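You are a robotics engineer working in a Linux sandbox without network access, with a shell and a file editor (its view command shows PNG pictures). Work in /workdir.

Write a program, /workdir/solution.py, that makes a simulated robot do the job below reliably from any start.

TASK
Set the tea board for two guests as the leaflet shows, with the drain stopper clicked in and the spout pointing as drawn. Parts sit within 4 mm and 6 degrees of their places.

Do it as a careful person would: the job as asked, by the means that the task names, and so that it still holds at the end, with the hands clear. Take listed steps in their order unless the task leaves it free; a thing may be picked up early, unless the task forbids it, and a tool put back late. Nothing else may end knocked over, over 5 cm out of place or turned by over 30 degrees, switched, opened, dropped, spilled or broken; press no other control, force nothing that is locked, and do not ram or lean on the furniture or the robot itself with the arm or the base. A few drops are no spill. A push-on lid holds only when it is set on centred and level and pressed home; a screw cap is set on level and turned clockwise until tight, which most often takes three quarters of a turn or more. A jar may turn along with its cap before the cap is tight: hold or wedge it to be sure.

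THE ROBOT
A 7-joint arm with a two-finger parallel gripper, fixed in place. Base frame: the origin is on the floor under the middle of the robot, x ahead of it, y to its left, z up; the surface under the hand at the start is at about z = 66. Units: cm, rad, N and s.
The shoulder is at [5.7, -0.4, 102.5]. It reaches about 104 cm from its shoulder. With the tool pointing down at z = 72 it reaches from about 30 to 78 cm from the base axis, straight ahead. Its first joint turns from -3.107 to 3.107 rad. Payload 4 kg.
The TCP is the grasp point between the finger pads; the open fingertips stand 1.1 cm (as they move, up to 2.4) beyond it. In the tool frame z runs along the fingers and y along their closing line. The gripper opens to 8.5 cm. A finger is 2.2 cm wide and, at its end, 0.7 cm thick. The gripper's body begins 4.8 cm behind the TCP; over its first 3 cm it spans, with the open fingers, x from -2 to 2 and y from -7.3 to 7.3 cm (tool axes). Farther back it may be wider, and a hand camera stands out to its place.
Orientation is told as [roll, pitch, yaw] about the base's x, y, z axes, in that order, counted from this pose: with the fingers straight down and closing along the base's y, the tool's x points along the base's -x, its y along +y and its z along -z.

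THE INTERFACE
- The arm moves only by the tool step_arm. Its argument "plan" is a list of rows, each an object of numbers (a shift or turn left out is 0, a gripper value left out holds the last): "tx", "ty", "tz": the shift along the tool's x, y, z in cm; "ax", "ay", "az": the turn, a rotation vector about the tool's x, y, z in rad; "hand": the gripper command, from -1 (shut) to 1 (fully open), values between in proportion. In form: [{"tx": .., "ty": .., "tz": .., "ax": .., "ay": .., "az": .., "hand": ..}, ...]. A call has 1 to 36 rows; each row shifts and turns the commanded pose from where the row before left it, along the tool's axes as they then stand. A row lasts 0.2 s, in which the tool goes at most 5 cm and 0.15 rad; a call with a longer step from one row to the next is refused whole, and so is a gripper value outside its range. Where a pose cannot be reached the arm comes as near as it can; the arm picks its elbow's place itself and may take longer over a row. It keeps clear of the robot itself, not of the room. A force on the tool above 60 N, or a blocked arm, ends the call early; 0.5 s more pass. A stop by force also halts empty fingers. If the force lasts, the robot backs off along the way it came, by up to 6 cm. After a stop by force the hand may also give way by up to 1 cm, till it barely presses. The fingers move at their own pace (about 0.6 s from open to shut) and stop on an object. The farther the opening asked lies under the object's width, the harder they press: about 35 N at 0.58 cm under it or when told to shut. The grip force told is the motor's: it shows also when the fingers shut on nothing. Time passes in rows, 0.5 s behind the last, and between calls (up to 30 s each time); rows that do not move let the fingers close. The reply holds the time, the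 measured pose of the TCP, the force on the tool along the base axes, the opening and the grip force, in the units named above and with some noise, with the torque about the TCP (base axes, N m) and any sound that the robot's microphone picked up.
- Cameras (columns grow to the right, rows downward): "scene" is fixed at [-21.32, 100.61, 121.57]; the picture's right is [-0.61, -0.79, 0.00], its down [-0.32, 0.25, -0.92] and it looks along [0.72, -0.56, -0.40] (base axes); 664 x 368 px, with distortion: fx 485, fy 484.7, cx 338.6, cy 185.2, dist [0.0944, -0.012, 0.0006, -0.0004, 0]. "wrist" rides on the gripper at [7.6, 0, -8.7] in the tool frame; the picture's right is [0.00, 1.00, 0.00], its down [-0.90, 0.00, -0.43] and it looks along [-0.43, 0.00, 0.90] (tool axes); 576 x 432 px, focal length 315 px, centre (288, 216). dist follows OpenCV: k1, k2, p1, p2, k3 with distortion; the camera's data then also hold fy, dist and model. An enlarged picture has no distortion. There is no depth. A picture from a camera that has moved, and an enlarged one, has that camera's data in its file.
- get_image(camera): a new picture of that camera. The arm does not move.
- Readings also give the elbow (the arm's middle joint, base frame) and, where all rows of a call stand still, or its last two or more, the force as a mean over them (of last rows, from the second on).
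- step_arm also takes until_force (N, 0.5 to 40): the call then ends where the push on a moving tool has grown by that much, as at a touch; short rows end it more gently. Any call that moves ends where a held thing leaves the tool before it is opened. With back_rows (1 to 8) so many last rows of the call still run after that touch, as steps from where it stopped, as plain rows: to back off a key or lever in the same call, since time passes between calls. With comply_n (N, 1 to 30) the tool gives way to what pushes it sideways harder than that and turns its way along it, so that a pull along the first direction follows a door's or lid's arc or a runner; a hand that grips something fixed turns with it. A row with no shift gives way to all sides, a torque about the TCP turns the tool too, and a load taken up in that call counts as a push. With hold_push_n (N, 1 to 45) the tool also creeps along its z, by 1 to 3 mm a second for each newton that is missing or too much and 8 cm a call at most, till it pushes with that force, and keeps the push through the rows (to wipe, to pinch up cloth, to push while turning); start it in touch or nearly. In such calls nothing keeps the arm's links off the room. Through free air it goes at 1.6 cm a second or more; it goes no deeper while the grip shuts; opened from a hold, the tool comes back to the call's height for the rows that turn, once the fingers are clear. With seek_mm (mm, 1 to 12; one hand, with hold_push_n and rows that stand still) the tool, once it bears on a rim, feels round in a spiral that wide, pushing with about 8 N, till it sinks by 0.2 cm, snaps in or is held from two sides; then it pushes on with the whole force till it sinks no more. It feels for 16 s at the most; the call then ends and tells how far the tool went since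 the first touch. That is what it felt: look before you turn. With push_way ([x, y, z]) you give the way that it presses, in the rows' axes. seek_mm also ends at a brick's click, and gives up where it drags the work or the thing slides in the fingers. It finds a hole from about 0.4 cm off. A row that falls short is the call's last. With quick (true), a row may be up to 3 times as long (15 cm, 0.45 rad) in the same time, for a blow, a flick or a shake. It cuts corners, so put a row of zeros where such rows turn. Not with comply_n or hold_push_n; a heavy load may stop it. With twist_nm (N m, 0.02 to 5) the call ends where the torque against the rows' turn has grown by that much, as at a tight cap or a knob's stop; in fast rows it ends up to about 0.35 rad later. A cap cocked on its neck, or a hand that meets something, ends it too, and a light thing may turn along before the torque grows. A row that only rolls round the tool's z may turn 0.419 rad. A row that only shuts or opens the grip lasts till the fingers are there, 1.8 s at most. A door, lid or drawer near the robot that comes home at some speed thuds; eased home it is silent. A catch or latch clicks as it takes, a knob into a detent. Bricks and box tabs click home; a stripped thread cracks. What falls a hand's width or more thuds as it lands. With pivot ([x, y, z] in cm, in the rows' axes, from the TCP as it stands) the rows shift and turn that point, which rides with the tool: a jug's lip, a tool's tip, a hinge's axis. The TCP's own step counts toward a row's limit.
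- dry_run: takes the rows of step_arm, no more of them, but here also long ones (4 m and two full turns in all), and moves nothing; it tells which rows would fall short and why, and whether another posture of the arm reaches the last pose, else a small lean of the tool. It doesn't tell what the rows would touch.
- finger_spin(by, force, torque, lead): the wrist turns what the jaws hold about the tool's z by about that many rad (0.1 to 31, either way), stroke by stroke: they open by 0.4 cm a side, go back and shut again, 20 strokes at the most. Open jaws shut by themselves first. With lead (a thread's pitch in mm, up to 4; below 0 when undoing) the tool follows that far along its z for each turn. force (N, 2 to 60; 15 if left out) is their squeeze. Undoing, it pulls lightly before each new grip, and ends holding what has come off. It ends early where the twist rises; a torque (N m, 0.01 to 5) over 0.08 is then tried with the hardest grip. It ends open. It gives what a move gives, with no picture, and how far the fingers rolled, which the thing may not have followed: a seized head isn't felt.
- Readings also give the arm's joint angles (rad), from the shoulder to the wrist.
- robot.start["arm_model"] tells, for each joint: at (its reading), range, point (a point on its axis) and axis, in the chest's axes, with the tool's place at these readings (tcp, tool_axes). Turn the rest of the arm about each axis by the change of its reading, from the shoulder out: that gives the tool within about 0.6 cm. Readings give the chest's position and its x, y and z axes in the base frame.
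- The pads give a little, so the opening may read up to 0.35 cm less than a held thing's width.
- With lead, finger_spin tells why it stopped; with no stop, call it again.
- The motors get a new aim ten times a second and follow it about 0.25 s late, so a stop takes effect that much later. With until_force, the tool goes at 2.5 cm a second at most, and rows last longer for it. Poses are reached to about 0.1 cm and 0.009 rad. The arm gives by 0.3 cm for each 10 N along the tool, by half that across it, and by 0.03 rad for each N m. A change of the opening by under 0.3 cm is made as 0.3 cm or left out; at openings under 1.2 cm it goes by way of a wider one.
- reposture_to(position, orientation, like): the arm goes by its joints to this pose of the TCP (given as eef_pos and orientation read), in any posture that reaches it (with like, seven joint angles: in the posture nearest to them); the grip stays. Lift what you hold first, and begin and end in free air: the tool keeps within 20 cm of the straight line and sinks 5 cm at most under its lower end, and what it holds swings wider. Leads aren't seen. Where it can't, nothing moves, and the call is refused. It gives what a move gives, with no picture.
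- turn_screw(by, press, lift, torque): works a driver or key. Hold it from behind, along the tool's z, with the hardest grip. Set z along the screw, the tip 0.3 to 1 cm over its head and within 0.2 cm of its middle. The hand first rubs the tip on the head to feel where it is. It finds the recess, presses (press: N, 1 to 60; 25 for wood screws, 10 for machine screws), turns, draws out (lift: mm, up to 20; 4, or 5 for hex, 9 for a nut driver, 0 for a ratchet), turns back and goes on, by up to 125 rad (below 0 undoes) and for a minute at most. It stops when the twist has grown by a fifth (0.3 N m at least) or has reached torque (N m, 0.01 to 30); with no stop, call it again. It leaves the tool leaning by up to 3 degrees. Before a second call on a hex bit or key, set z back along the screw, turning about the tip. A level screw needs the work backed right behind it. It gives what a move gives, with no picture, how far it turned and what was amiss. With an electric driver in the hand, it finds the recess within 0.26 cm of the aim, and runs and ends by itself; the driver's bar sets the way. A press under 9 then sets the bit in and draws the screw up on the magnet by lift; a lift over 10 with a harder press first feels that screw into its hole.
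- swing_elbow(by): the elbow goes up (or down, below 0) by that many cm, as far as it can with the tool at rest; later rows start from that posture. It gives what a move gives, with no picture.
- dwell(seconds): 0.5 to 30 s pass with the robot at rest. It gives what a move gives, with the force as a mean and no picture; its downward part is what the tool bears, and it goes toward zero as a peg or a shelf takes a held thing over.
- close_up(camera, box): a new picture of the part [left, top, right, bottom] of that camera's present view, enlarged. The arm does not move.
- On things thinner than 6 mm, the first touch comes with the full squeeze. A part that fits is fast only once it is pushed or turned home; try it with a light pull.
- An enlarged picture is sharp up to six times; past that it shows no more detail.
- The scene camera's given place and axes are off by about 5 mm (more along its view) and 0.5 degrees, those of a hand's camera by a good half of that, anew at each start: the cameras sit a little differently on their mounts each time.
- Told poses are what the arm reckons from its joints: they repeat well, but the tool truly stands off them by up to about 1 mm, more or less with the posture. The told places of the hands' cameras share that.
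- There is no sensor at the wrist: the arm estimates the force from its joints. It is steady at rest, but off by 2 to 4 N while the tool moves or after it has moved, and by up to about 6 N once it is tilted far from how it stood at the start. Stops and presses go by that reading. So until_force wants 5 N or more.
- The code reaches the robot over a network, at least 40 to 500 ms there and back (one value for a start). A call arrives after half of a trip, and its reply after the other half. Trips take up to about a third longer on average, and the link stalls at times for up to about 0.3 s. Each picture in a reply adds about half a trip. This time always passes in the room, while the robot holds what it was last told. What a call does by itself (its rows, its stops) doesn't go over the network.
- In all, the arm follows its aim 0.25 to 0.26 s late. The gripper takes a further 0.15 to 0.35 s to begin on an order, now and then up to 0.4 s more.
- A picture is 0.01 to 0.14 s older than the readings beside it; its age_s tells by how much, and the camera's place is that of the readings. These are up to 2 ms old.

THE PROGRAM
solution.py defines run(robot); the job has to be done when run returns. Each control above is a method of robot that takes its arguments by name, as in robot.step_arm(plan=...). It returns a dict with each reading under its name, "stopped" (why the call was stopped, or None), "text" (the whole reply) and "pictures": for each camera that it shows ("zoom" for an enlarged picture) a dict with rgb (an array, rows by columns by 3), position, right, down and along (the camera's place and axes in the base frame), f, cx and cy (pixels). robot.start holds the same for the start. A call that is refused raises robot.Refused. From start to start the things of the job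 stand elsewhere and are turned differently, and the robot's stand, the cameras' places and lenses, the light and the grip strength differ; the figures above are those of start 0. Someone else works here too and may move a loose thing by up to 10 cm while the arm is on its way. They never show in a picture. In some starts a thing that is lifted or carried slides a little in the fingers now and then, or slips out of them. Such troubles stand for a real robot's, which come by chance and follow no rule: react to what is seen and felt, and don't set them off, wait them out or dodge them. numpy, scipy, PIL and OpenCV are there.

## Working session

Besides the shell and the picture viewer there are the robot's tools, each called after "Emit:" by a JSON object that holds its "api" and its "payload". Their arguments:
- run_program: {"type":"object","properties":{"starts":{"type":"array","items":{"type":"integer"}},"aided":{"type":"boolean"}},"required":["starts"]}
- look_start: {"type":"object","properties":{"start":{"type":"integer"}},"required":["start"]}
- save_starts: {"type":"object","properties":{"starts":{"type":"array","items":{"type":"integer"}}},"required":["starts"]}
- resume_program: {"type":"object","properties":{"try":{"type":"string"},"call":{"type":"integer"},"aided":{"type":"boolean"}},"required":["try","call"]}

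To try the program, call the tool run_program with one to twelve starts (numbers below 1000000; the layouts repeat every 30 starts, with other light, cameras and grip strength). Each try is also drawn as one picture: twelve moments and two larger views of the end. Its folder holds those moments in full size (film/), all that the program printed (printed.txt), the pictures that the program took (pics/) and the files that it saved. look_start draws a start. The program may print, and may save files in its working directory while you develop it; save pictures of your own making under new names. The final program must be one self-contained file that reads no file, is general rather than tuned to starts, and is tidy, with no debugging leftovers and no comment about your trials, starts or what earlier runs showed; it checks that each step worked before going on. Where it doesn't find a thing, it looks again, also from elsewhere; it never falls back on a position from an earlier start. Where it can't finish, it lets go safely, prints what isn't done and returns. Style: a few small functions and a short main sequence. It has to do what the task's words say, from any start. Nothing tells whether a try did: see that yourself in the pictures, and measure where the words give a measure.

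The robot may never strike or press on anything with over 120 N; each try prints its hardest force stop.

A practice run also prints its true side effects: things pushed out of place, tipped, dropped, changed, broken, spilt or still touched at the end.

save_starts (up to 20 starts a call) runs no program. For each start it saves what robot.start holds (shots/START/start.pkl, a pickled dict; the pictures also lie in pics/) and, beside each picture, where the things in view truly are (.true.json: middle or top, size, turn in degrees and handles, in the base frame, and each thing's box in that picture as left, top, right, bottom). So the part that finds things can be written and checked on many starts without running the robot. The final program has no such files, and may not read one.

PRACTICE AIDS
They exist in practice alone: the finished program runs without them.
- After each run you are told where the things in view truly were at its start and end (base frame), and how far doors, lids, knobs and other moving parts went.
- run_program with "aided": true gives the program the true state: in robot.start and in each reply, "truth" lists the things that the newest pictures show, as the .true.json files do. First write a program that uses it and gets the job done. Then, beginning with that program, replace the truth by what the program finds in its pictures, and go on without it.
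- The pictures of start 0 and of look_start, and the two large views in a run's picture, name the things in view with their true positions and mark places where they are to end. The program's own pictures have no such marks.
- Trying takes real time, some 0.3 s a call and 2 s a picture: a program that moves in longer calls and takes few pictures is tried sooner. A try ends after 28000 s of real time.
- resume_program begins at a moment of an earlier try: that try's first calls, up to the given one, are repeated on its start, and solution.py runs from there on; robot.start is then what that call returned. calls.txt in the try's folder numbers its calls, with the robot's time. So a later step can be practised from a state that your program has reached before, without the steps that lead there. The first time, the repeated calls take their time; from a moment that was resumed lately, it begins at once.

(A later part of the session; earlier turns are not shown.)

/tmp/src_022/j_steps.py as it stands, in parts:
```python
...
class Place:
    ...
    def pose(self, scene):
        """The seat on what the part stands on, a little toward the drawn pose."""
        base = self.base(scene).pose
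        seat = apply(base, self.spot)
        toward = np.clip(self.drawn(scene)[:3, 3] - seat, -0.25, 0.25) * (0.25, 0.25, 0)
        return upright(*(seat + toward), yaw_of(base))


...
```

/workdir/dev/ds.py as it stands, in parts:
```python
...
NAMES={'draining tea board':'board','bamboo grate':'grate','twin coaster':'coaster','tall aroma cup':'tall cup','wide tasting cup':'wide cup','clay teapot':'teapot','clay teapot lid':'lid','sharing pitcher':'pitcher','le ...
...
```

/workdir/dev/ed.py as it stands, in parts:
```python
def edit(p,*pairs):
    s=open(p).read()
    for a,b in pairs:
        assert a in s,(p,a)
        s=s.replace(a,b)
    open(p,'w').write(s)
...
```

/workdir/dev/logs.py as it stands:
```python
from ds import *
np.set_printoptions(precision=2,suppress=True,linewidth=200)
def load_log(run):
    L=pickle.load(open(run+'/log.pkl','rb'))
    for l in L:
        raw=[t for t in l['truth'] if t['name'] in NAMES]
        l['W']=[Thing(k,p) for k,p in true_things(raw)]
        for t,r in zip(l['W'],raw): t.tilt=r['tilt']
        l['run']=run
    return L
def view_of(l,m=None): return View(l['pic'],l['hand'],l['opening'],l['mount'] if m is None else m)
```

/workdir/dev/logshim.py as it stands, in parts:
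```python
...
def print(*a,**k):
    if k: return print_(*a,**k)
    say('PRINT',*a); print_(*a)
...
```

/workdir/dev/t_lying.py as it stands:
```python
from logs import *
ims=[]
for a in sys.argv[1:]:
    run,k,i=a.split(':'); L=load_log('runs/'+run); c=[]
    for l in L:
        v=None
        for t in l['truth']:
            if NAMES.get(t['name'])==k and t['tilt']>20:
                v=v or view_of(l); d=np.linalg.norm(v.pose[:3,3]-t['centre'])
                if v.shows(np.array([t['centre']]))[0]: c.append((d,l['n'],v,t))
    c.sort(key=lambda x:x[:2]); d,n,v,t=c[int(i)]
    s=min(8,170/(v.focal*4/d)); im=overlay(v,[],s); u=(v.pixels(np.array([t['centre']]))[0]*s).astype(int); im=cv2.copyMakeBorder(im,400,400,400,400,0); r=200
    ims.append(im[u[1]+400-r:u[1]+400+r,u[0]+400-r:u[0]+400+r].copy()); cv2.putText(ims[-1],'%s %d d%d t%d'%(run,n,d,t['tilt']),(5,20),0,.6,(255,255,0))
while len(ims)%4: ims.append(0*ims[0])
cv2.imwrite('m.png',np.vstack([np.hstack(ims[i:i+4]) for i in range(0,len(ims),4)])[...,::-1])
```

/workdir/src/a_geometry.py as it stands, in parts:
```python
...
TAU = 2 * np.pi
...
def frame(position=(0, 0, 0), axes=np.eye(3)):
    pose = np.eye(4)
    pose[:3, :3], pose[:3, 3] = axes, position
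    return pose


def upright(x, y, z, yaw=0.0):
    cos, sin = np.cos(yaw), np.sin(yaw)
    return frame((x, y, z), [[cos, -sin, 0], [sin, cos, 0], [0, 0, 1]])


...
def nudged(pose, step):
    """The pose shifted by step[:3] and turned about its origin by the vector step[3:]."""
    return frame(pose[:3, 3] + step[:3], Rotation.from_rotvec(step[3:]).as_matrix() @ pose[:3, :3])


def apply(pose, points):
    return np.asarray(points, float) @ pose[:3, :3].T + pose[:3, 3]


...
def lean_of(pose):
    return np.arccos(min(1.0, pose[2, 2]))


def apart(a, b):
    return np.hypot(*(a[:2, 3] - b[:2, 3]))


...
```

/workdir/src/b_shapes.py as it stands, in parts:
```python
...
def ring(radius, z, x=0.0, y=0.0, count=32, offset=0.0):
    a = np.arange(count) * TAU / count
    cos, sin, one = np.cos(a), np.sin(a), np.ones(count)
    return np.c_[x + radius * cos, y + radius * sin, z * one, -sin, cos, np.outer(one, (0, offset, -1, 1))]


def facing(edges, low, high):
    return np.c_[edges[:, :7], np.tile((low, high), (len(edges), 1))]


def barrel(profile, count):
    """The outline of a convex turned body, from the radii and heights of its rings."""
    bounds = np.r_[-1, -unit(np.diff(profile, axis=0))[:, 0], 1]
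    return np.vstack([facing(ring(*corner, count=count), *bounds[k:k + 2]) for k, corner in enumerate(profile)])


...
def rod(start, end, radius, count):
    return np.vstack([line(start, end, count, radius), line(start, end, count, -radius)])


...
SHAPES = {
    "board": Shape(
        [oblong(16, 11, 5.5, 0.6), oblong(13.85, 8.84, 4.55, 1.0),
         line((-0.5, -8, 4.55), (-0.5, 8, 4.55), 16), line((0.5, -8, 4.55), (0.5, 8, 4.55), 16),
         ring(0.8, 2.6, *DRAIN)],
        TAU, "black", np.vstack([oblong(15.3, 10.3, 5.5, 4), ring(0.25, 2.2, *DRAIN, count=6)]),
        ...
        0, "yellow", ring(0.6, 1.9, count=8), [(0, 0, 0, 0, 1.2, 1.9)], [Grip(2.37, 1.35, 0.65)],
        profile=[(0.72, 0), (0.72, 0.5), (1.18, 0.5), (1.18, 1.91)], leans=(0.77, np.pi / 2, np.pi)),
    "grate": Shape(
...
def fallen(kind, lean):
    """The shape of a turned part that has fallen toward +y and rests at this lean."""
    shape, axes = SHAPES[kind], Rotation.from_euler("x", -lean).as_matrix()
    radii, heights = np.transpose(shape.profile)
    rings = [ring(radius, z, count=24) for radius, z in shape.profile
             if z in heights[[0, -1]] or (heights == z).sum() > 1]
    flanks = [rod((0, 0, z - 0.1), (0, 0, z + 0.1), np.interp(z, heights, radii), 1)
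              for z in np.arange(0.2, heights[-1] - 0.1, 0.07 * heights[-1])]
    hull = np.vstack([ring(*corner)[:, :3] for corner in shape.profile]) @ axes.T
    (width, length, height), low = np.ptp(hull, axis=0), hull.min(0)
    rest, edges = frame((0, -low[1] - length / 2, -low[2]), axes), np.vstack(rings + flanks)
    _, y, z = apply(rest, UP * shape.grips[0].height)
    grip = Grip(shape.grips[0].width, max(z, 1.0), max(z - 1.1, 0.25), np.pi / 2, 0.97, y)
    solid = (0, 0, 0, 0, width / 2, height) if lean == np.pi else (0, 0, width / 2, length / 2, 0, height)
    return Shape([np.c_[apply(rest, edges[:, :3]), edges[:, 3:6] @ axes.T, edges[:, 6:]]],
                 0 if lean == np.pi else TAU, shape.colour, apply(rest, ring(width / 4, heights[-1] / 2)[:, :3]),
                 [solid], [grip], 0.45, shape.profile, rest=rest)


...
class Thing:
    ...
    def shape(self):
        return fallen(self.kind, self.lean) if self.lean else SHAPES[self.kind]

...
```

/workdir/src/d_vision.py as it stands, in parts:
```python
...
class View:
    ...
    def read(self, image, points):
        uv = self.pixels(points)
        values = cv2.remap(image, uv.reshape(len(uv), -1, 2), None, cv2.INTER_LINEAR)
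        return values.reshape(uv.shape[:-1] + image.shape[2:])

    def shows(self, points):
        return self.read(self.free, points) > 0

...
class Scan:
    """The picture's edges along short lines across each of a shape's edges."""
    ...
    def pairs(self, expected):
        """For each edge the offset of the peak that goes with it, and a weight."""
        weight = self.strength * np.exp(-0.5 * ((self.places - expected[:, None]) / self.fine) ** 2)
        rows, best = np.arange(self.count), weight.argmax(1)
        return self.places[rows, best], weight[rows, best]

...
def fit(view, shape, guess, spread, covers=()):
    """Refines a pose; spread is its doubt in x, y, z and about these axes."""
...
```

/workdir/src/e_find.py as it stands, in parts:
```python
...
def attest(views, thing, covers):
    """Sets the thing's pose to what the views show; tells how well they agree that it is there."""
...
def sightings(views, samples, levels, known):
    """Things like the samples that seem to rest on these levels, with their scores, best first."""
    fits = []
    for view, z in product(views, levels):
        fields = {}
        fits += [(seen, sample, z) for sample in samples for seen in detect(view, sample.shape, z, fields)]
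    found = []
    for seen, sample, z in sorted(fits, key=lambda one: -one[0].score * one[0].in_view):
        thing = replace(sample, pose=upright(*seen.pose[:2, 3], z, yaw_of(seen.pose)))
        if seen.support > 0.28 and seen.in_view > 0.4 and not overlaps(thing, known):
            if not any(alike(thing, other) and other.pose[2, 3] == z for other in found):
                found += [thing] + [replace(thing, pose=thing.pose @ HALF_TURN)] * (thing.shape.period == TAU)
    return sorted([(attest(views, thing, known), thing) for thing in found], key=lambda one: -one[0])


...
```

View /workdir/m.png

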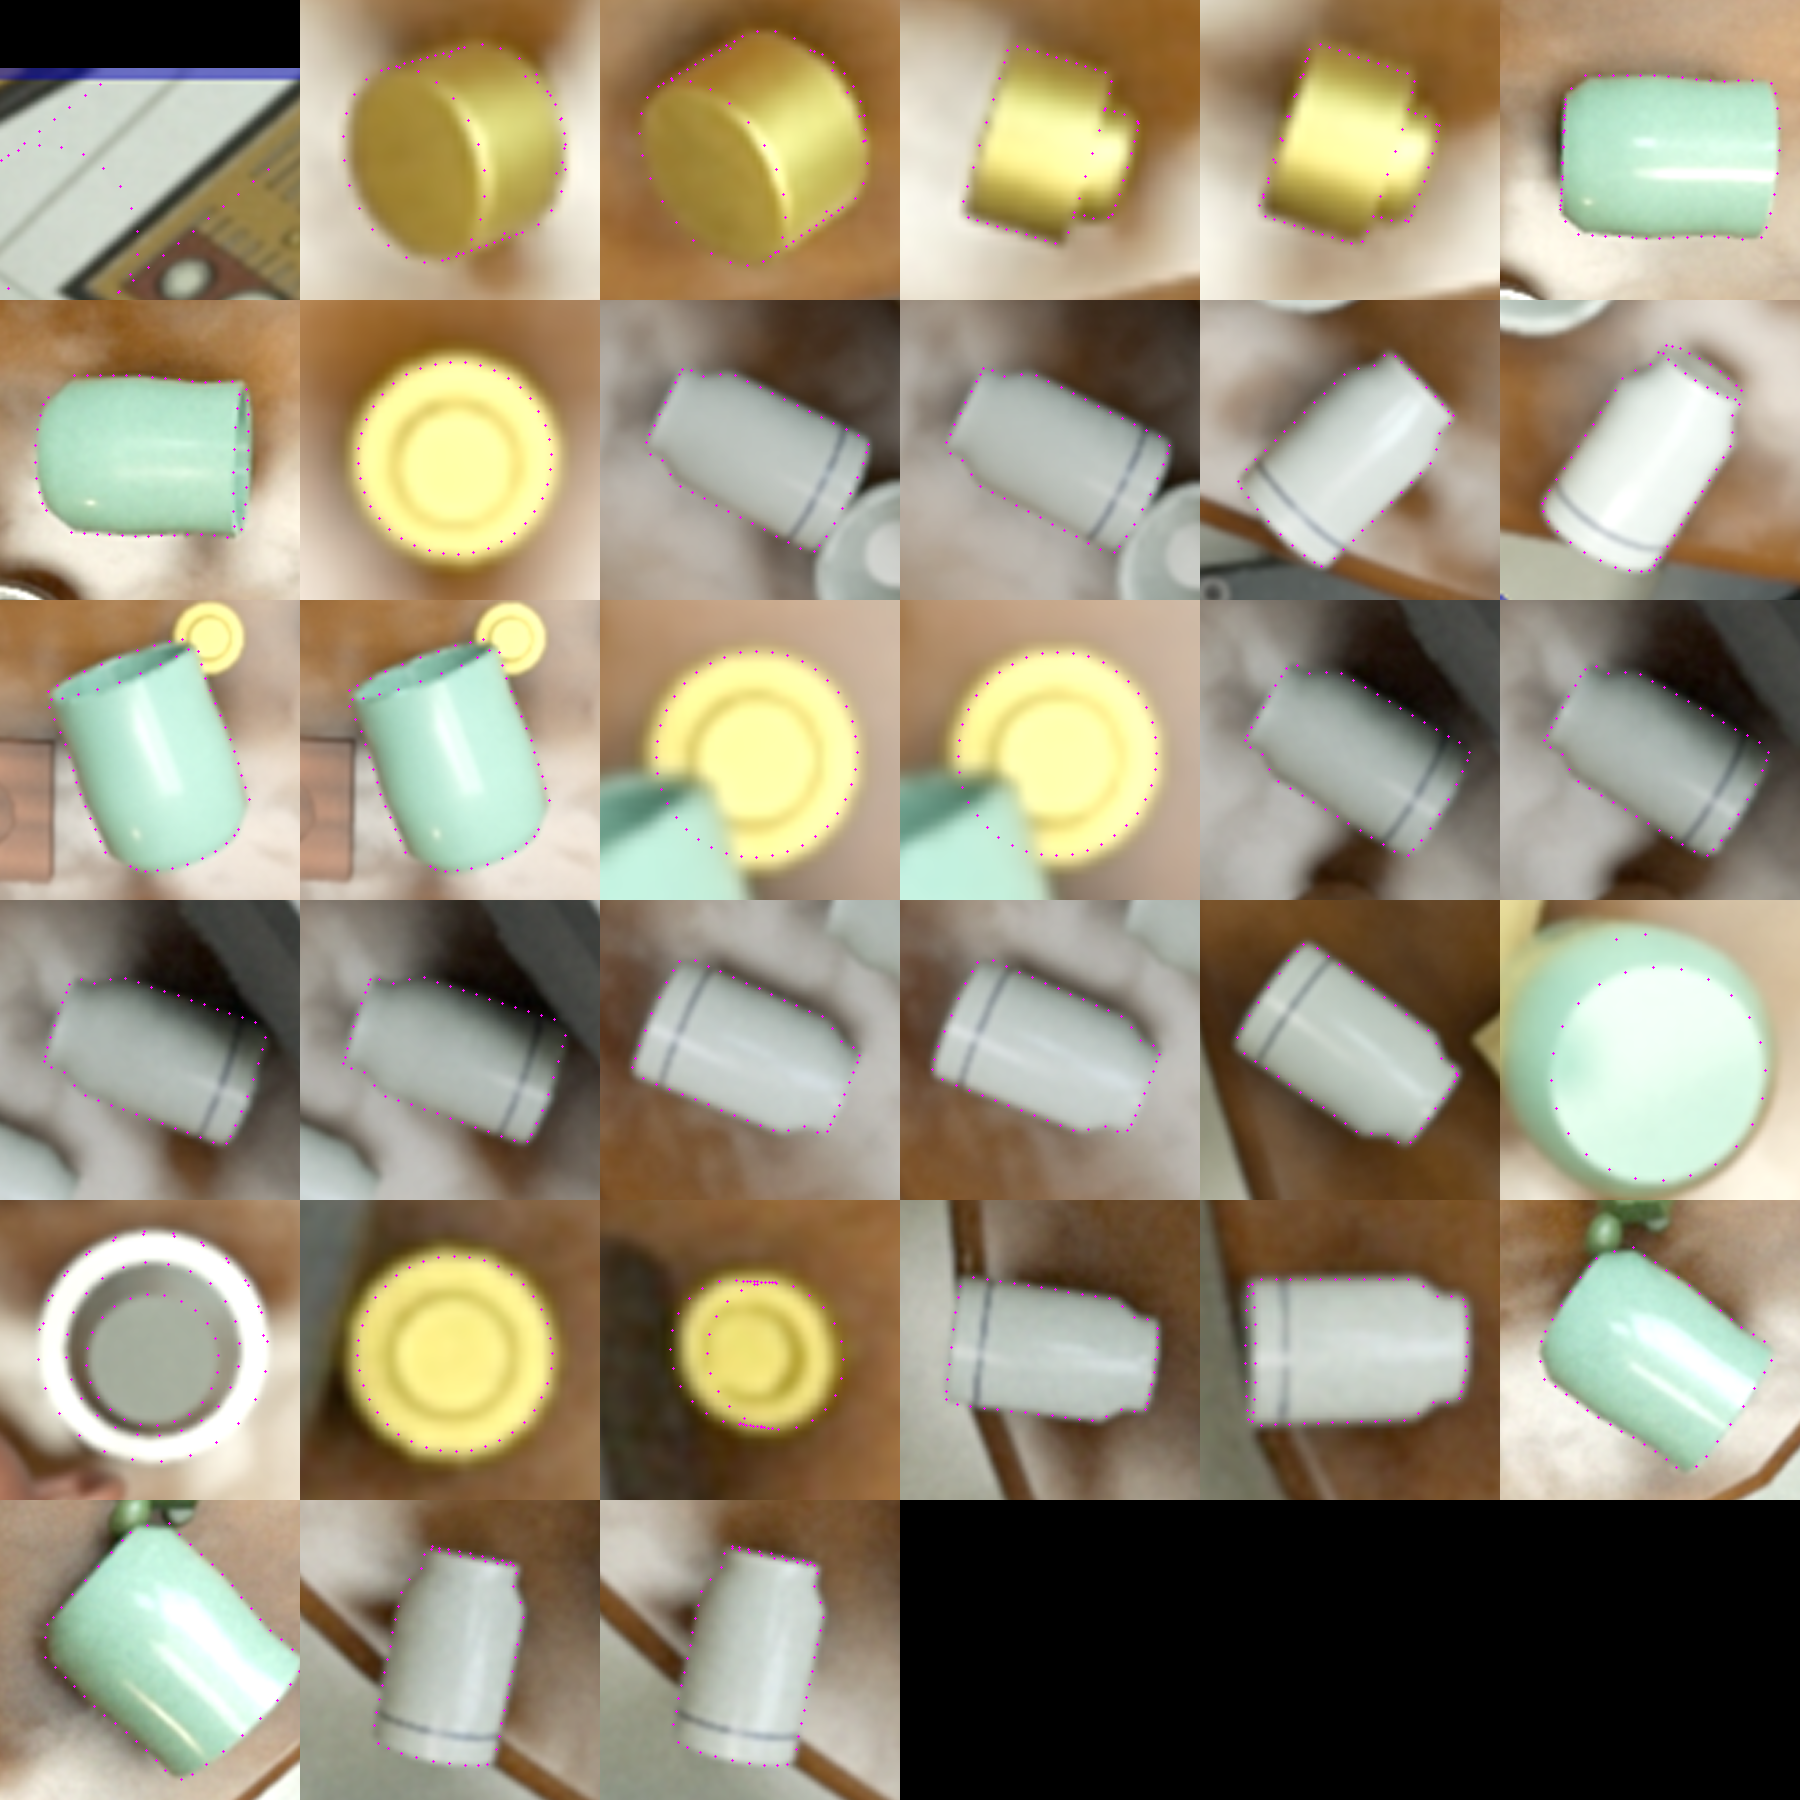

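```bash
cd /workdir && export OMP_NUM_THREADS=1; cp m.png m1.png; python3 dev/t_lying.py "022_start42:tall cup:0" "022_start42:tall cup:3" "022_start42:tall cup:6" "022_start42:tall cup:9"; cp m.png m2.png; cp m1.png m.png
```

```text
(no output)
```

View /workdir/m2.png

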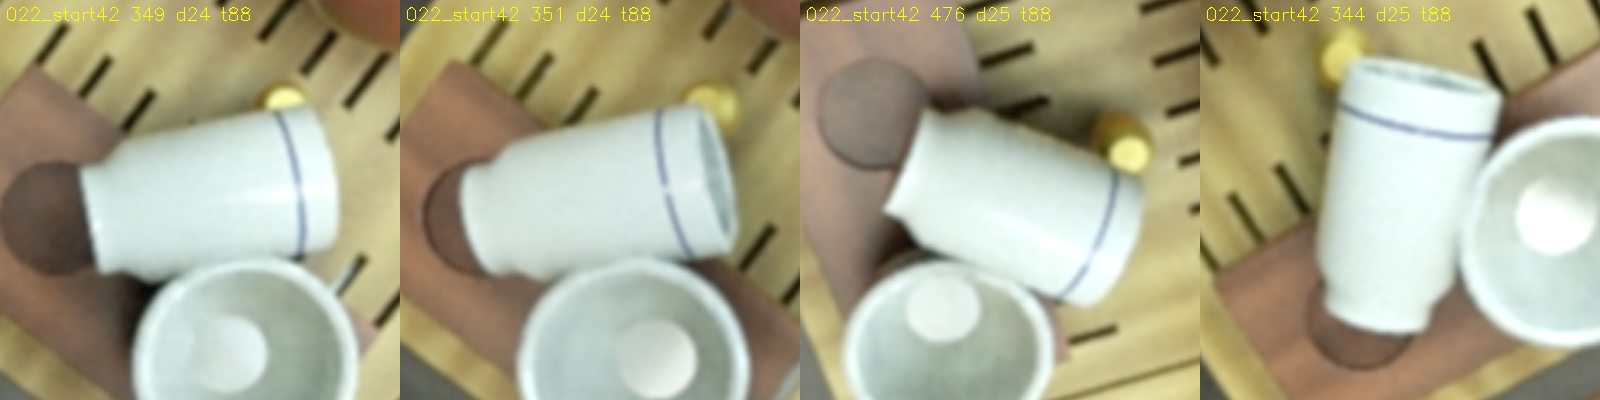

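```bash
cd /workdir && cat > dev/t_stop.py <<'EOF'
from logs import *
import itertools
# scores of the stopper's shapes on standing and upturned stoppers, by distance
D=[]
for run in sorted(glob.glob('runs/02[023]_*')):
    L=load_log(run); cnt={}
    for l in L:
        if l['held']: continue
        for t in l['truth']:
            if NAMES.get(t['name'])=='stopper' and 60<t['centre'][2]<67.5 and t['tilt'] in (0,180):
                d=np.linalg.norm(np.array(l['pic']['position'])-t['centre']); key=(t['tilt'],int(d//7))
                if d<36 and cnt.get(key,0)<(1 if t['tilt']==0 else 4) and l['mount'][0,3]!=0:
                    v=view_of(l)
                    if v.shows(np.array([t['centre']])+[(2,0,0),(-2,0,0),(0,2,0),(0,-2,0)]).all(): cnt[key]=cnt.get(key,0)+1; D.append((key,v,upright(*t['centre'][:2],66)))
def ev(shapes):
    R={}
    for key,v,p in D: R.setdefault(key,[]).append([max(fit(v,s,p@upright(0,0,0,y),(.15,.15,.06,0,0,.2*(s.period>0))).score for y in (np.arange(0,TAU,.5) if s.period else [0])) for s in shapes])
    for key in sorted(R):
        a=np.array(R[key]); print('  ',key,len(a),'min',a.min(0),'mean',a.mean(0),'max',a.max(0),'diff',(a[:,1:]-a[:,:1]).min(0),(a[:,1:]-a[:,:1]).max(0))
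S=[SHAPES['stopper']]
for a,b in ((.72,.72),(.62,.8),(.6,.85),(.64,.86)):
    SHAPES['stopper'].profile=[(a,0),(b,.5),(1.2,.5),(1.2,1.91)]; fallen.cache_clear(); S.append(fallen('stopper',np.pi))
S.append(fallen('stopper',.77))
ev(S)
EOF
export OMP_NUM_THREADS=1; time python3 dev/t_stop.py
```

```text
   (0, 2) 24 min [0.05 0.04 0.04 0.04 0.04 0.05] mean [0.87 0.33 0.32 0.31 0.31 0.51] max [0.96 0.46 0.41 0.4  0.41 0.62] diff [-0.78 -0.8  -0.79 -0.76 -0.51] [-0.02 -0.01 -0.01 -0.01 -0.  ]
   (0, 3) 24 min [0.85 0.27 0.22 0.22 0.21 0.57] mean [0.95 0.39 0.33 0.32 0.32 0.63] max [0.99 0.47 0.41 0.41 0.4  0.68] diff [-0.7  -0.74 -0.75 -0.75 -0.42] [-0.44 -0.5  -0.49 -0.47 -0.25]
   (0, 4) 2 min [0.96 0.33 0.35 0.37 0.36 0.61] mean [0.98 0.39 0.37 0.38 0.37 0.66] max [0.99 0.45 0.39 0.39 0.39 0.7 ] diff [-0.65 -0.64 -0.62 -0.63 -0.38] [-0.52 -0.58 -0.58 -0.57 -0.26]
   (0, 5) 1 min [0.95 0.38 0.43 0.44 0.44 0.67] mean [0.95 0.38 0.43 0.44 0.44 0.67] max [0.95 0.38 0.43 0.44 0.44 0.67] diff [-0.58 -0.52 -0.51 -0.51 -0.28] [-0.58 -0.52 -0.51 -0.51 -0.28]
   (180, 2) 7 min [0.59 0.49 0.5  0.48 0.49 0.44] mean [0.74 0.71 0.69 0.6  0.67 0.6 ] max [0.83 0.8  0.8  0.68 0.77 0.71] diff [-0.1  -0.11 -0.28 -0.15 -0.23] [ 0.01 -0.   -0.09 -0.03 -0.06]
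   (180, 3) 3 min [0.64 0.76 0.77 0.67 0.74 0.69] mean [0.68 0.77 0.79 0.69 0.76 0.71] max [0.71 0.78 0.81 0.73 0.8  0.73] diff [ 0.06  0.06 -0.04  0.03 -0.02] [0.14 0.17 0.09 0.15 0.09]
   (180, 4) 8 min [0.39 0.26 0.28 0.31 0.29 0.43] mean [0.69 0.69 0.76 0.75 0.76 0.74] max [0.86 0.82 0.87 0.88 0.89 0.81] diff [-0.12 -0.11 -0.08 -0.1  -0.07] [0.12 0.19 0.21 0.22 0.15]
   (180, 5) 2 min [0.74 0.74 0.71 0.66 0.69 0.59] mean [0.74 0.74 0.72 0.68 0.7  0.63] max [0.75 0.75 0.74 0.7  0.72 0.67] diff [-0.01 -0.04 -0.09 -0.06 -0.16] [ 0.01  0.   -0.03 -0.02 -0.07]
real	0m15.077s
user	0m13.464s
sys	0m1.380s
```

```bash
cd /workdir && cat > /tmp/e2.py <<'EOF'
import sys; sys.path.insert(0,'dev')
from ed import *
edit('src/b_shapes.py',
("profile=[(0.72, 0), (0.72, 0.5), (1.18, 0.5), (1.18, 1.91)]","profile=[(0.64, 0), (0.8, 0.5), (1.2, 0.5), (1.2, 1.91)]"),
("if z in heights[[0, -1]] or (heights == z).sum() > 1]","if z in heights[[0, -1]] or (heights == z).sum() > 1 or lean == np.pi]"),
("[solid], [grip], 0.45,","[solid], [grip], 0.53,"))
edit('src/e_find.py',
('''    return sorted([(attest(views, thing, known), thing) for thing in found], key=lambda one: -one[0])
''','''    scored = [(attest(views, thing, known), thing) for thing in found]
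    return sorted(scored, key=lambda one: -one[0] - 0.05 * one[1].lean)     # an upturned part also looks like one that stands
'''))
EOF
python3 /tmp/e2.py; cat > dev/t_slide.py <<'EOF'
# in-hand fits from wrong guesses
from logs import *
kind=sys.argv[1]; D=[]
for run in sorted(glob.glob('runs/02[02]_*')):
    L=load_log(run); last=None
    for l in L:
        if l['held']==kind and l['tag']=='line_up':
            T=[t for t in l['truth'] if NAMES.get(t['name'])==kind]
            t=min(T,key=lambda t:np.linalg.norm(np.array(t['centre'])-l['hand'][:3,3]))
            others=[Thing(k,p) for k,p in l['things']]; me=min([o for o in others if o.kind==kind],key=lambda o:np.linalg.norm(o.pose[:3,3]-l['hand'][:3,3]))
            cov=[o for o in others if o is not me and apart(o.pose,me.pose)<o.shape.radius+me.shape.radius+8]
            D.append((run[5:],l['n'],view_of(l),me.pose,t,cov,l['hand']))
def held(v,shape,p,cov,sway=0.2,extra=()):
    best=None
    for s,r,a in [(0.1,0.08,0.01),(0.3,0.4,0.3*sway),(0.5,0.7,sway),*extra]:
        f=fit(v,shape,p,(s,s,r,a,a,0),cov)
        if best is None or f.support>best.support+0.12: best=f
    return best
def ev(name,shape):
    rng=np.random.default_rng(1); out=[]; bad=[]; odd=[]
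    for run,n,v,p,t,cov,hand in D:
        f0=held(v,shape,p,cov); H=t['size'][2]
        e0=apply(f0.pose,[0,0,H/2])-t['centre']
        if t['tilt']>0 or abs(e0[2])>.2 or run=='022_start42' and n>300: odd.append('%s#%d %.2f e%s lean %.1f/%d'%(run,n,f0.support,e0,np.degrees(lean_of(f0.pose)),t['tilt'])); continue
        for j in range(2):
            d=hand[:3,2]*rng.uniform(-1.5,-.3)+hand[:3,0]*rng.normal()*.2; a=rng.normal()*.06
            g=frame(hand[:3,3])@nudged(np.eye(4),np.r_[d,hand[:3,1]*a])@frame(-hand[:3,3])@f0.pose
            f=held(v,shape,g,cov); f=held(v,shape,f.pose,cov)
            out.append((f0.support,f.support,np.hypot(*(f.pose[:2,3]-f0.pose[:2,3])),abs(f.pose[2,3]-f0.pose[2,3]),np.degrees(lean_of(f.pose)),abs(e0[2])))
    o=np.array(out); print(name,len(o),'sup0 min %.2f med %.2f'%(o[:,0].min(),np.median(o[:,0])),'| xy',np.percentile(o[:,2],[50,90,100]),'z',np.percentile(o[:,3],[50,90,100]),'lean',np.percentile(o[:,4],[50,90,100]))
    for s in odd: print('     ',s)
from dataclasses import replace
S=SHAPES[kind]
def with_edges(e): return replace(S,edges=e)
ev('now',S)
if kind=='tall cup':
    base=[ring(1.73,5.27),ring(1.36,5.27),rod((0,0,1.5),(0,0,4.5),1.66,4)]
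    b=barrel([(1.25,0),(1.66,1.15),(1.72,5.27)],32)
    ev('barrel',with_edges([b,ring(1.36,5.27),facing(ring(1.73,5.27),-1,0),rod((0,0,1.3),(0,0,4.5),1.68,6)]))
    for z in (4.48,4.62): ev('band%.2f'%z,with_edges([b,ring(1.36,5.27),facing(ring(1.73,5.27),-1,0),rod((0,0,1.3),(0,0,4.5),1.68,6),facing(ring(1.72,z,count=24),-1,-0.1)]))
if kind=='pitcher':
    b=barrel([(2.1,0),(2.75,.65),(2.8,3.0)],40)[:80]
    ev('barrel',with_edges([S.edges,b]))
EOF
export OMP_NUM_THREADS=1; time python3 dev/t_slide.py "tall cup"; python3 dev/t_slide.py pitcher;  python3 dev/t_slide.py "wide cup"; python3 dev/t_slide.py sieve; python3 dev/t_slide.py stopper
```

```text
now 58 sup0 min 0.75 med 0.85 | xy [0.24 0.56 0.88] z [0.18 0.62 0.83] lean [1.56 4.95 7.31]
      020_start36#292 0.73 e[-0.02 -0.02 -0.05] lean 0.3/1
      022_start42#317 0.81 e[0.23 0.57 0.78] lean 3.6/0
      022_start42#319 0.90 e[0.17 0.26 0.27] lean 6.2/4
      022_start42#321 0.92 e[0.17 0.26 0.18] lean 0.2/3
      022_start42#328 0.81 e[ 0.28 -0.15  0.19] lean 0.3/3
      022_start42#335 0.87 e[ 0.3  -0.09  0.25] lean 0.2/3
      022_start44#270 0.87 e[-0.11 -0.03 -0.08] lean 0.2/1
      022_start44#288 0.86 e[-0.16  0.04  0.04] lean 0.4/1
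      022_start46#319 0.84 e[-0.03 -0.02 -0.02] lean 0.9/1
barrel 58 sup0 min 0.66 med 0.85 | xy [0.03 0.11 1.08] z [0.06 0.43 1.57] lean [ 0.57  5.57 10.13]
      020_start36#292 0.78 e[-0.03 -0.03 -0.06] lean 0.1/1
      022_start42#317 0.80 e[0.17 0.36 0.64] lean 5.8/0
      022_start42#319 0.76 e[0.18 0.32 0.66] lean 2.6/4
      022_start42#321 0.81 e[ 0.07  0.01 -0.01] lean 2.5/3
      022_start42#328 0.87 e[ 0.12 -0.    0.08] lean 2.5/3
      022_start42#335 0.86 e[0.11 0.04 0.1 ] lean 2.5/3
      022_start44#270 0.85 e[-0.12 -0.02 -0.07] lean 0.3/1
      022_start44#288 0.85 e[-0.15  0.04  0.05] lean 0.5/1
      022_start46#319 0.83 e[-0.02  0.03  0.02] lean 0.7/1
band4.48 58 sup0 min 0.66 med 0.84 | xy [0.02 0.07 0.88] z [0.04 0.08 1.57] lean [0.42 0.89 8.48]
      020_start36#292 0.73 e[-0.03 -0.03 -0.06] lean 0.1/1
      022_start42#317 0.85 e[0.04 0.01 0.02] lean 0.2/0
      022_start42#319 0.83 e[0.09 0.04 0.11] lean 3.5/4
      022_start42#321 0.82 e[0.08 0.03 0.01] lean 2.5/3
      022_start42#328 0.87 e[ 0.13 -0.01  0.08] lean 2.6/3
      022_start42#335 0.86 e[0.11 0.04 0.11] lean 2.5/3
      022_start44#270 0.84 e[-0.12 -0.02 -0.06] lean 0.3/1
      022_start44#288 0.87 e[-0.15  0.05  0.06] lean 0.5/1
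      022_start46#319 0.85 e[-0.02  0.04  0.02] lean 0.8/1
band4.62 58 sup0 min 0.66 med 0.85 | xy [0.03 0.07 0.88] z [0.04 0.08 1.57] lean [0.34 0.84 8.55]
      020_start36#292 0.75 e[-0.04 -0.03 -0.06] lean 0.1/1
      022_start42#317 0.69 e[0.17 0.36 0.64] lean 5.8/0
      022_start42#319 0.82 e[0.08 0.02 0.07] lean 3.6/4
      022_start42#321 0.82 e[ 0.07 -0.   -0.03] lean 2.4/3
      022_start42#328 0.88 e[0.12 0.   0.07] lean 2.5/3
      022_start42#335 0.87 e[0.1  0.04 0.09] lean 2.4/3
      022_start44#270 0.86 e[-0.12 -0.02 -0.07] lean 0.3/1
      022_start44#288 0.87 e[-0.15  0.04  0.05] lean 0.5/1
      022_start46#319 0.84 e[-0.02  0.04  0.02] lean 0.8/1
now 34 sup0 min 0.69 med 0.80 | xy [0.19 0.42 0.55] z [0.1  0.24 0.45] lean [1.24 4.85 8.32]
      020_start33#135 0.82 e[ 0.04 -0.09  0.05] lean 0.4/1
barrel 34 sup0 min 0.63 med 0.68 | xy [0.1  0.17 0.23] z [0.06 0.18 1.42] lean [0.78 2.99 5.51]
      020_start33#135 0.71 e[-0.   -0.12  0.02] lean 0.7/1
now 52 sup0 min 0.74 med 0.87 | xy [0.07 0.18 0.65] z [0.06 0.15 0.59] lean [0.78 1.76 4.  ]
      020_start32#245 0.77 e[0.03 0.01 0.07] lean 0.6/1
      020_start33#225 0.80 e[-0.02 -0.14  0.01] lean 0.5/1
      020_start35#226 0.88 e[-0.03 -0.04 -0.02] lean 0.2/1
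      020_start38#245 0.86 e[ 0.1  -0.14  0.07] lean 0.1/1
      020_start39#245 0.80 e[-0.05 -0.18  0.07] lean 0.4/1
      022_start40#246 0.72 e[0.24 0.15 0.07] lean 4.4/5
      022_start40#248 0.77 e[0.25 0.12 0.2 ] lean 0.3/4
      022_start41#263 0.79 e[-0.02 -0.07 -0.03] lean 0.1/1
      022_start43#257 0.81 e[-0.23 -0.14  0.  ] lean 0.4/1
      022_start46#283 0.87 e[-0.14 -0.02  0.05] lean 0.2/1
      022_start47#279 0.70 e[ 0.06 -0.12  0.08] lean 0.5/1
now 16 sup0 min 0.54 med 0.77 | xy [0.03 0.15 0.26] z [0.04 0.12 0.21] lean [0.62 2.56 4.27]
      020_start30#206 0.83 e[-0.05  0.    0.05] lean 0.4/1
      020_start33#171 0.72 e[ 0.04 -0.06 -0.  ] lean 0.8/2
      020_start34#172 0.80 e[0.04 0.05 0.01] lean 0.3/1
      020_start35#172 0.68 e[-0.08 -0.01 -0.03] lean 0.5/2
      020_start37#185 0.55 e[-0.1  -0.04 -0.01] lean 0.1/1
      022_start40#173 0.70 e[ 0.07 -0.01  0.03] lean 0.6/2
      022_start42#205 0.78 e[0.02 0.01 0.02] lean 0.5/1
      022_start46#191 0.78 e[0.04 0.06 0.03] lean 0.6/1
      022_start47#192 0.67 e[-0.07 -0.19 -0.01] lean 0.4/1
now 22 sup0 min 0.89 med 0.95 | xy [0.25 0.56 0.79] z [0.25 0.4  0.65] lean [1.82 4.89 5.95]
      020_start30#53 0.99 e[ 0.05 -0.05  0.18] lean 0.9/1
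      020_start32#40 0.97 e[ 0.11 -0.05 -0.01] lean 0.4/1
      020_start37#53 0.93 e[-0.02 -0.1   0.  ] lean 0.1/1
      020_start38#40 0.93 e[-0.03 -0.18 -0.06] lean 0.1/1
      022_start40#40 0.93 e[ 0.14 -0.05  0.1 ] lean 0.4/1
      022_start42#40 0.90 e[0.05 0.   0.01] lean 0.4/1
      022_start44#40 0.84 e[-0.14  0.06  0.02] lean 0.4/1
      022_start48#40 0.88 e[-0.13  0.01 -0.01] lean 0.3/1
      022_start49#40 0.95 e[0.02 0.04 0.04] lean 0.2/1
real	0m44.811s
user	0m44.108s
sys	0m0.441s
```

```bash
cd /workdir && cat > dev/t_ring.py <<'EOF'
# support of single trial rings on held parts
import sys; sys.argv=sys.argv[:2]
src=open('dev/t_slide.py').read().split("ev('now',S)")[0]; exec(src)
P=[(v,held(v,S,p,cov).pose,cov) for run,n,v,p,t,cov,hand in D if t['tilt']==0]
def sup(e):
    r=[]
    for v,p,cov in P:
        sc=Scan(v,with_edges([e]),p,.3,cov)
        if sc.count>2:
            o,w=sc.pairs(np.zeros(sc.count)); r.append((w.mean(),np.average(o,weights=w+1e-9),sc.count))
    return np.mean(r,0) if r else 0
if kind=='pitcher':
    for r in (1.9,2.0,2.1,2.2,2.3): print('base',r,sup(facing(ring(r,0,count=40),-1,-.7)))
    for z in (.5,.6,.7,.8,.9):
        print('corner',z,[sup(facing(ring(r,z,count=40),-.7,-.05)) for r in (2.65,2.72,2.8)])
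    for r in (2.74,2.8,2.86): print('rod',r,sup(rod((0,0,1),(0,0,3.5),r,5)))
if kind=='stopper':
    for z in (.4,.5,.6): print('corner',z,[sup(facing(ring(r,z,count=40),-1,-.05)) for r in (1.12,1.16,1.2)])
if kind=='tall cup':
    for z in (4.42,4.46,4.5,4.58,4.62,4.66): print('band',z,sup(facing(ring(1.72,z,count=24),-1,-.1)))
    for r in (1.15,1.2,1.25,1.3): print('foot',r,sup(facing(ring(r,0),-1,-.34)))
    for r in (1.6,1.65,1.7): print('sh',r,sup(facing(ring(r,1.15),-.34,0)))
if kind=='wide cup':
    for z in (0,.5,1,1.5,2,2.3,2.5): print('z',z,np.array([sup(facing(ring(r,z),-1,-.1))[0] for r in np.arange(1.2,2.6,.1)]))
EOF
export OMP_NUM_THREADS=1; for k in pitcher stopper "tall cup" "wide cup"; do echo $k; python3 dev/t_ring.py "$k"; done
```

```text
pitcher
base 1.9 0
base 2.0 0
base 2.1 0
base 2.2 0
base 2.3 0
corner 0.5 [array([ 0.55, -0.01, 13.41]), array([ 0.35, -0.02, 13.12]), array([ 0.25,  0.  , 12.88])]
corner 0.6 [array([ 0.61, -0.  , 13.47]), array([ 0.4 , -0.02, 13.18]), array([ 0.26, -0.  , 12.88])]
corner 0.7 [array([ 0.63,  0.01, 13.47]), array([ 0.48, -0.02, 13.24]), array([ 0.27, -0.01, 12.88])]
corner 0.8 [array([ 0.56,  0.03, 13.53]), array([ 0.59, -0.02, 13.24]), array([ 0.29, -0.02, 12.94])]
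corner 0.9 [array([ 0.44,  0.04, 13.53]), array([ 0.66, -0.01, 13.24]), array([ 0.34, -0.03, 12.94])]
rod 2.74 [ 0.24 -0.01  6.06]
rod 2.8 [ 0.28 -0.01  5.38]
rod 2.86 [0.28 0.   4.19]
stopper
corner 0.4 [array([ 0.81, -0.01, 13.82]), array([ 0.55, -0.04, 13.18]), array([ 0.3 , -0.04, 12.18])]
corner 0.5 [array([ 0.68,  0.02, 13.64]), array([ 0.86, -0.  , 12.64]), array([ 0.66, -0.03, 12.  ])]
corner 0.6 [array([ 0.3 ,  0.05, 13.18]), array([ 0.6 ,  0.03, 12.64]), array([ 0.82,  0.01, 11.91])]
tall cup
band 4.42 [ 0.89 -0.01  6.14]
band 4.46 [0.92 0.   6.07]
band 4.5 [0.83 0.02 6.07]
band 4.58 [ 0.84 -0.02  6.03]
band 4.62 [ 0.94 -0.01  6.  ]
band 4.66 [0.93 0.01 6.  ]
foot 1.15 [0.38 0.04 6.18]
foot 1.2 [0.59 0.01 6.05]
foot 1.25 [ 0.58 -0.02  6.05]
foot 1.3 [ 0.31 -0.06  5.95]
sh 1.6 [0.55 0.03 9.17]
sh 1.65 [0.79 0.   9.2 ]
sh 1.7 [ 0.57 -0.03  9.07]
wide cup
z 0 [0.49 0.58 0.5  0.59 0.52 0.4  0.32 0.2  0.15 0.15 0.18 0.2  0.21 0.15]
z 0.5 [0.46 0.34 0.42 0.56 0.59 0.56 0.65 0.44 0.28 0.21 0.16 0.14 0.16 0.19]
z 1 [0.28 0.27 0.42 0.49 0.37 0.54 0.63 0.57 0.77 0.49 0.26 0.15 0.12 0.14]
z 1.5 [0.2  0.41 0.37 0.29 0.3  0.54 0.43 0.49 0.63 0.68 0.74 0.54 0.16 0.13]
z 2 [0.06 0.12 0.13 0.2  0.41 0.41 0.31 0.42 0.55 0.43 0.71 0.85 0.65 0.47]
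z 2.3 [0.08 0.08 0.08 0.1  0.16 0.23 0.49 0.45 0.37 0.51 0.5  0.6  0.8  0.65]
z 2.5 [0.08 0.07 0.07 0.08 0.12 0.12 0.22 0.53 0.52 0.37 0.54 0.52 0.7  0.79]<string>:424: RuntimeWarning: invalid value encountered in scalar divide
<string>:424: RuntimeWarning: invalid value encountered in scalar divide
<string>:424: RuntimeWarning: invalid value encountered in scalar divide
```

```bash
cd /workdir && cat > dev/t_slide2.py <<'EOF'
import sys
exec(open('dev/t_slide.py').read().split("ev('now',S)")[0].replace("for s in odd: print('     ',s)","pass"))
ev('now',S)
if kind=='pitcher':
    rim=[ring(2.71, 6.65, count=40), ring(2.37, 6.65, count=40)]
    for r,z in ((2.72,.88),(2.66,.72)):
        ev('a%s'%r,with_edges(rim+[facing(ring(r,z,count=40),-.75,-.05)]))
        ev('b%s'%r,with_edges(rim+[facing(ring(r,z,count=64),-.75,-.05),rod((0, 0, 1), (0, 0, 3.5), 2.78, 3)]))
if kind=='stopper':
    ev('a',with_edges([S.edges,facing(ring(1.16,.5,count=40),-1,-.05)]))
if kind=='tall cup':
    rim=[ring(1.73,5.27),ring(1.36,5.27),rod((0,0,1.3),(0,0,4.5),1.68,4)]
    b=barrel([(1.22,0),(1.65,1.15),(1.72,5.27)],32)[:64]
    for z in (4.45,4.64): ev('band%.2f'%z,with_edges(rim+[b,facing(ring(1.72,z),-1,-0.1)]))
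    ev('bandoff',with_edges(rim+[b,facing(ring(1.72,4.54,offset=.08),-1,-0.1)]))
EOF
export OMP_NUM_THREADS=1; for k in pitcher stopper "tall cup"; do echo $k; python3 dev/t_slide2.py "$k"; done
```

```text
pitcher
now 34 sup0 min 0.69 med 0.80 | xy [0.19 0.42 0.55] z [0.1  0.24 0.45] lean [1.24 4.85 8.32]
a2.72 34 sup0 min 0.72 med 0.82 | xy [0.03 0.19 0.48] z [0.02 0.12 0.16] lean [0.36 5.01 7.84]
b2.72 34 sup0 min 0.67 med 0.77 | xy [0.02 0.07 0.47] z [0.01 0.05 0.16] lean [0.29 0.65 6.59]
a2.66 34 sup0 min 0.73 med 0.82 | xy [0.03 0.17 0.48] z [0.02 0.16 0.2 ] lean [0.44 3.86 8.07]
b2.66 34 sup0 min 0.64 med 0.76 | xy [0.02 0.06 0.4 ] z [0.02 0.07 0.18] lean [0.4  1.86 6.65]
stopper
now 22 sup0 min 0.89 med 0.95 | xy [0.25 0.56 0.79] z [0.25 0.4  0.65] lean [1.82 4.89 5.95]
a 22 sup0 min 0.82 med 0.93 | xy [0.08 0.19 0.33] z [0.12 1.53 1.97] lean [1.09 3.93 9.97]
tall cup
now 58 sup0 min 0.75 med 0.85 | xy [0.24 0.56 0.88] z [0.18 0.62 0.83] lean [1.56 4.95 7.31]
band4.45 58 sup0 min 0.77 med 0.86 | xy [0.03 0.07 0.88] z [0.05 0.09 1.57] lean [0.27 0.75 9.74]
band4.64 58 sup0 min 0.78 med 0.86 | xy [0.03 0.08 0.81] z [0.05 0.09 1.57] lean [ 0.28  0.66 10.11]
bandoff 58 sup0 min 0.74 med 0.82 | xy [0.03 0.15 0.87] z [0.03 0.09 1.57] lean [0.36 1.48 9.74]
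```

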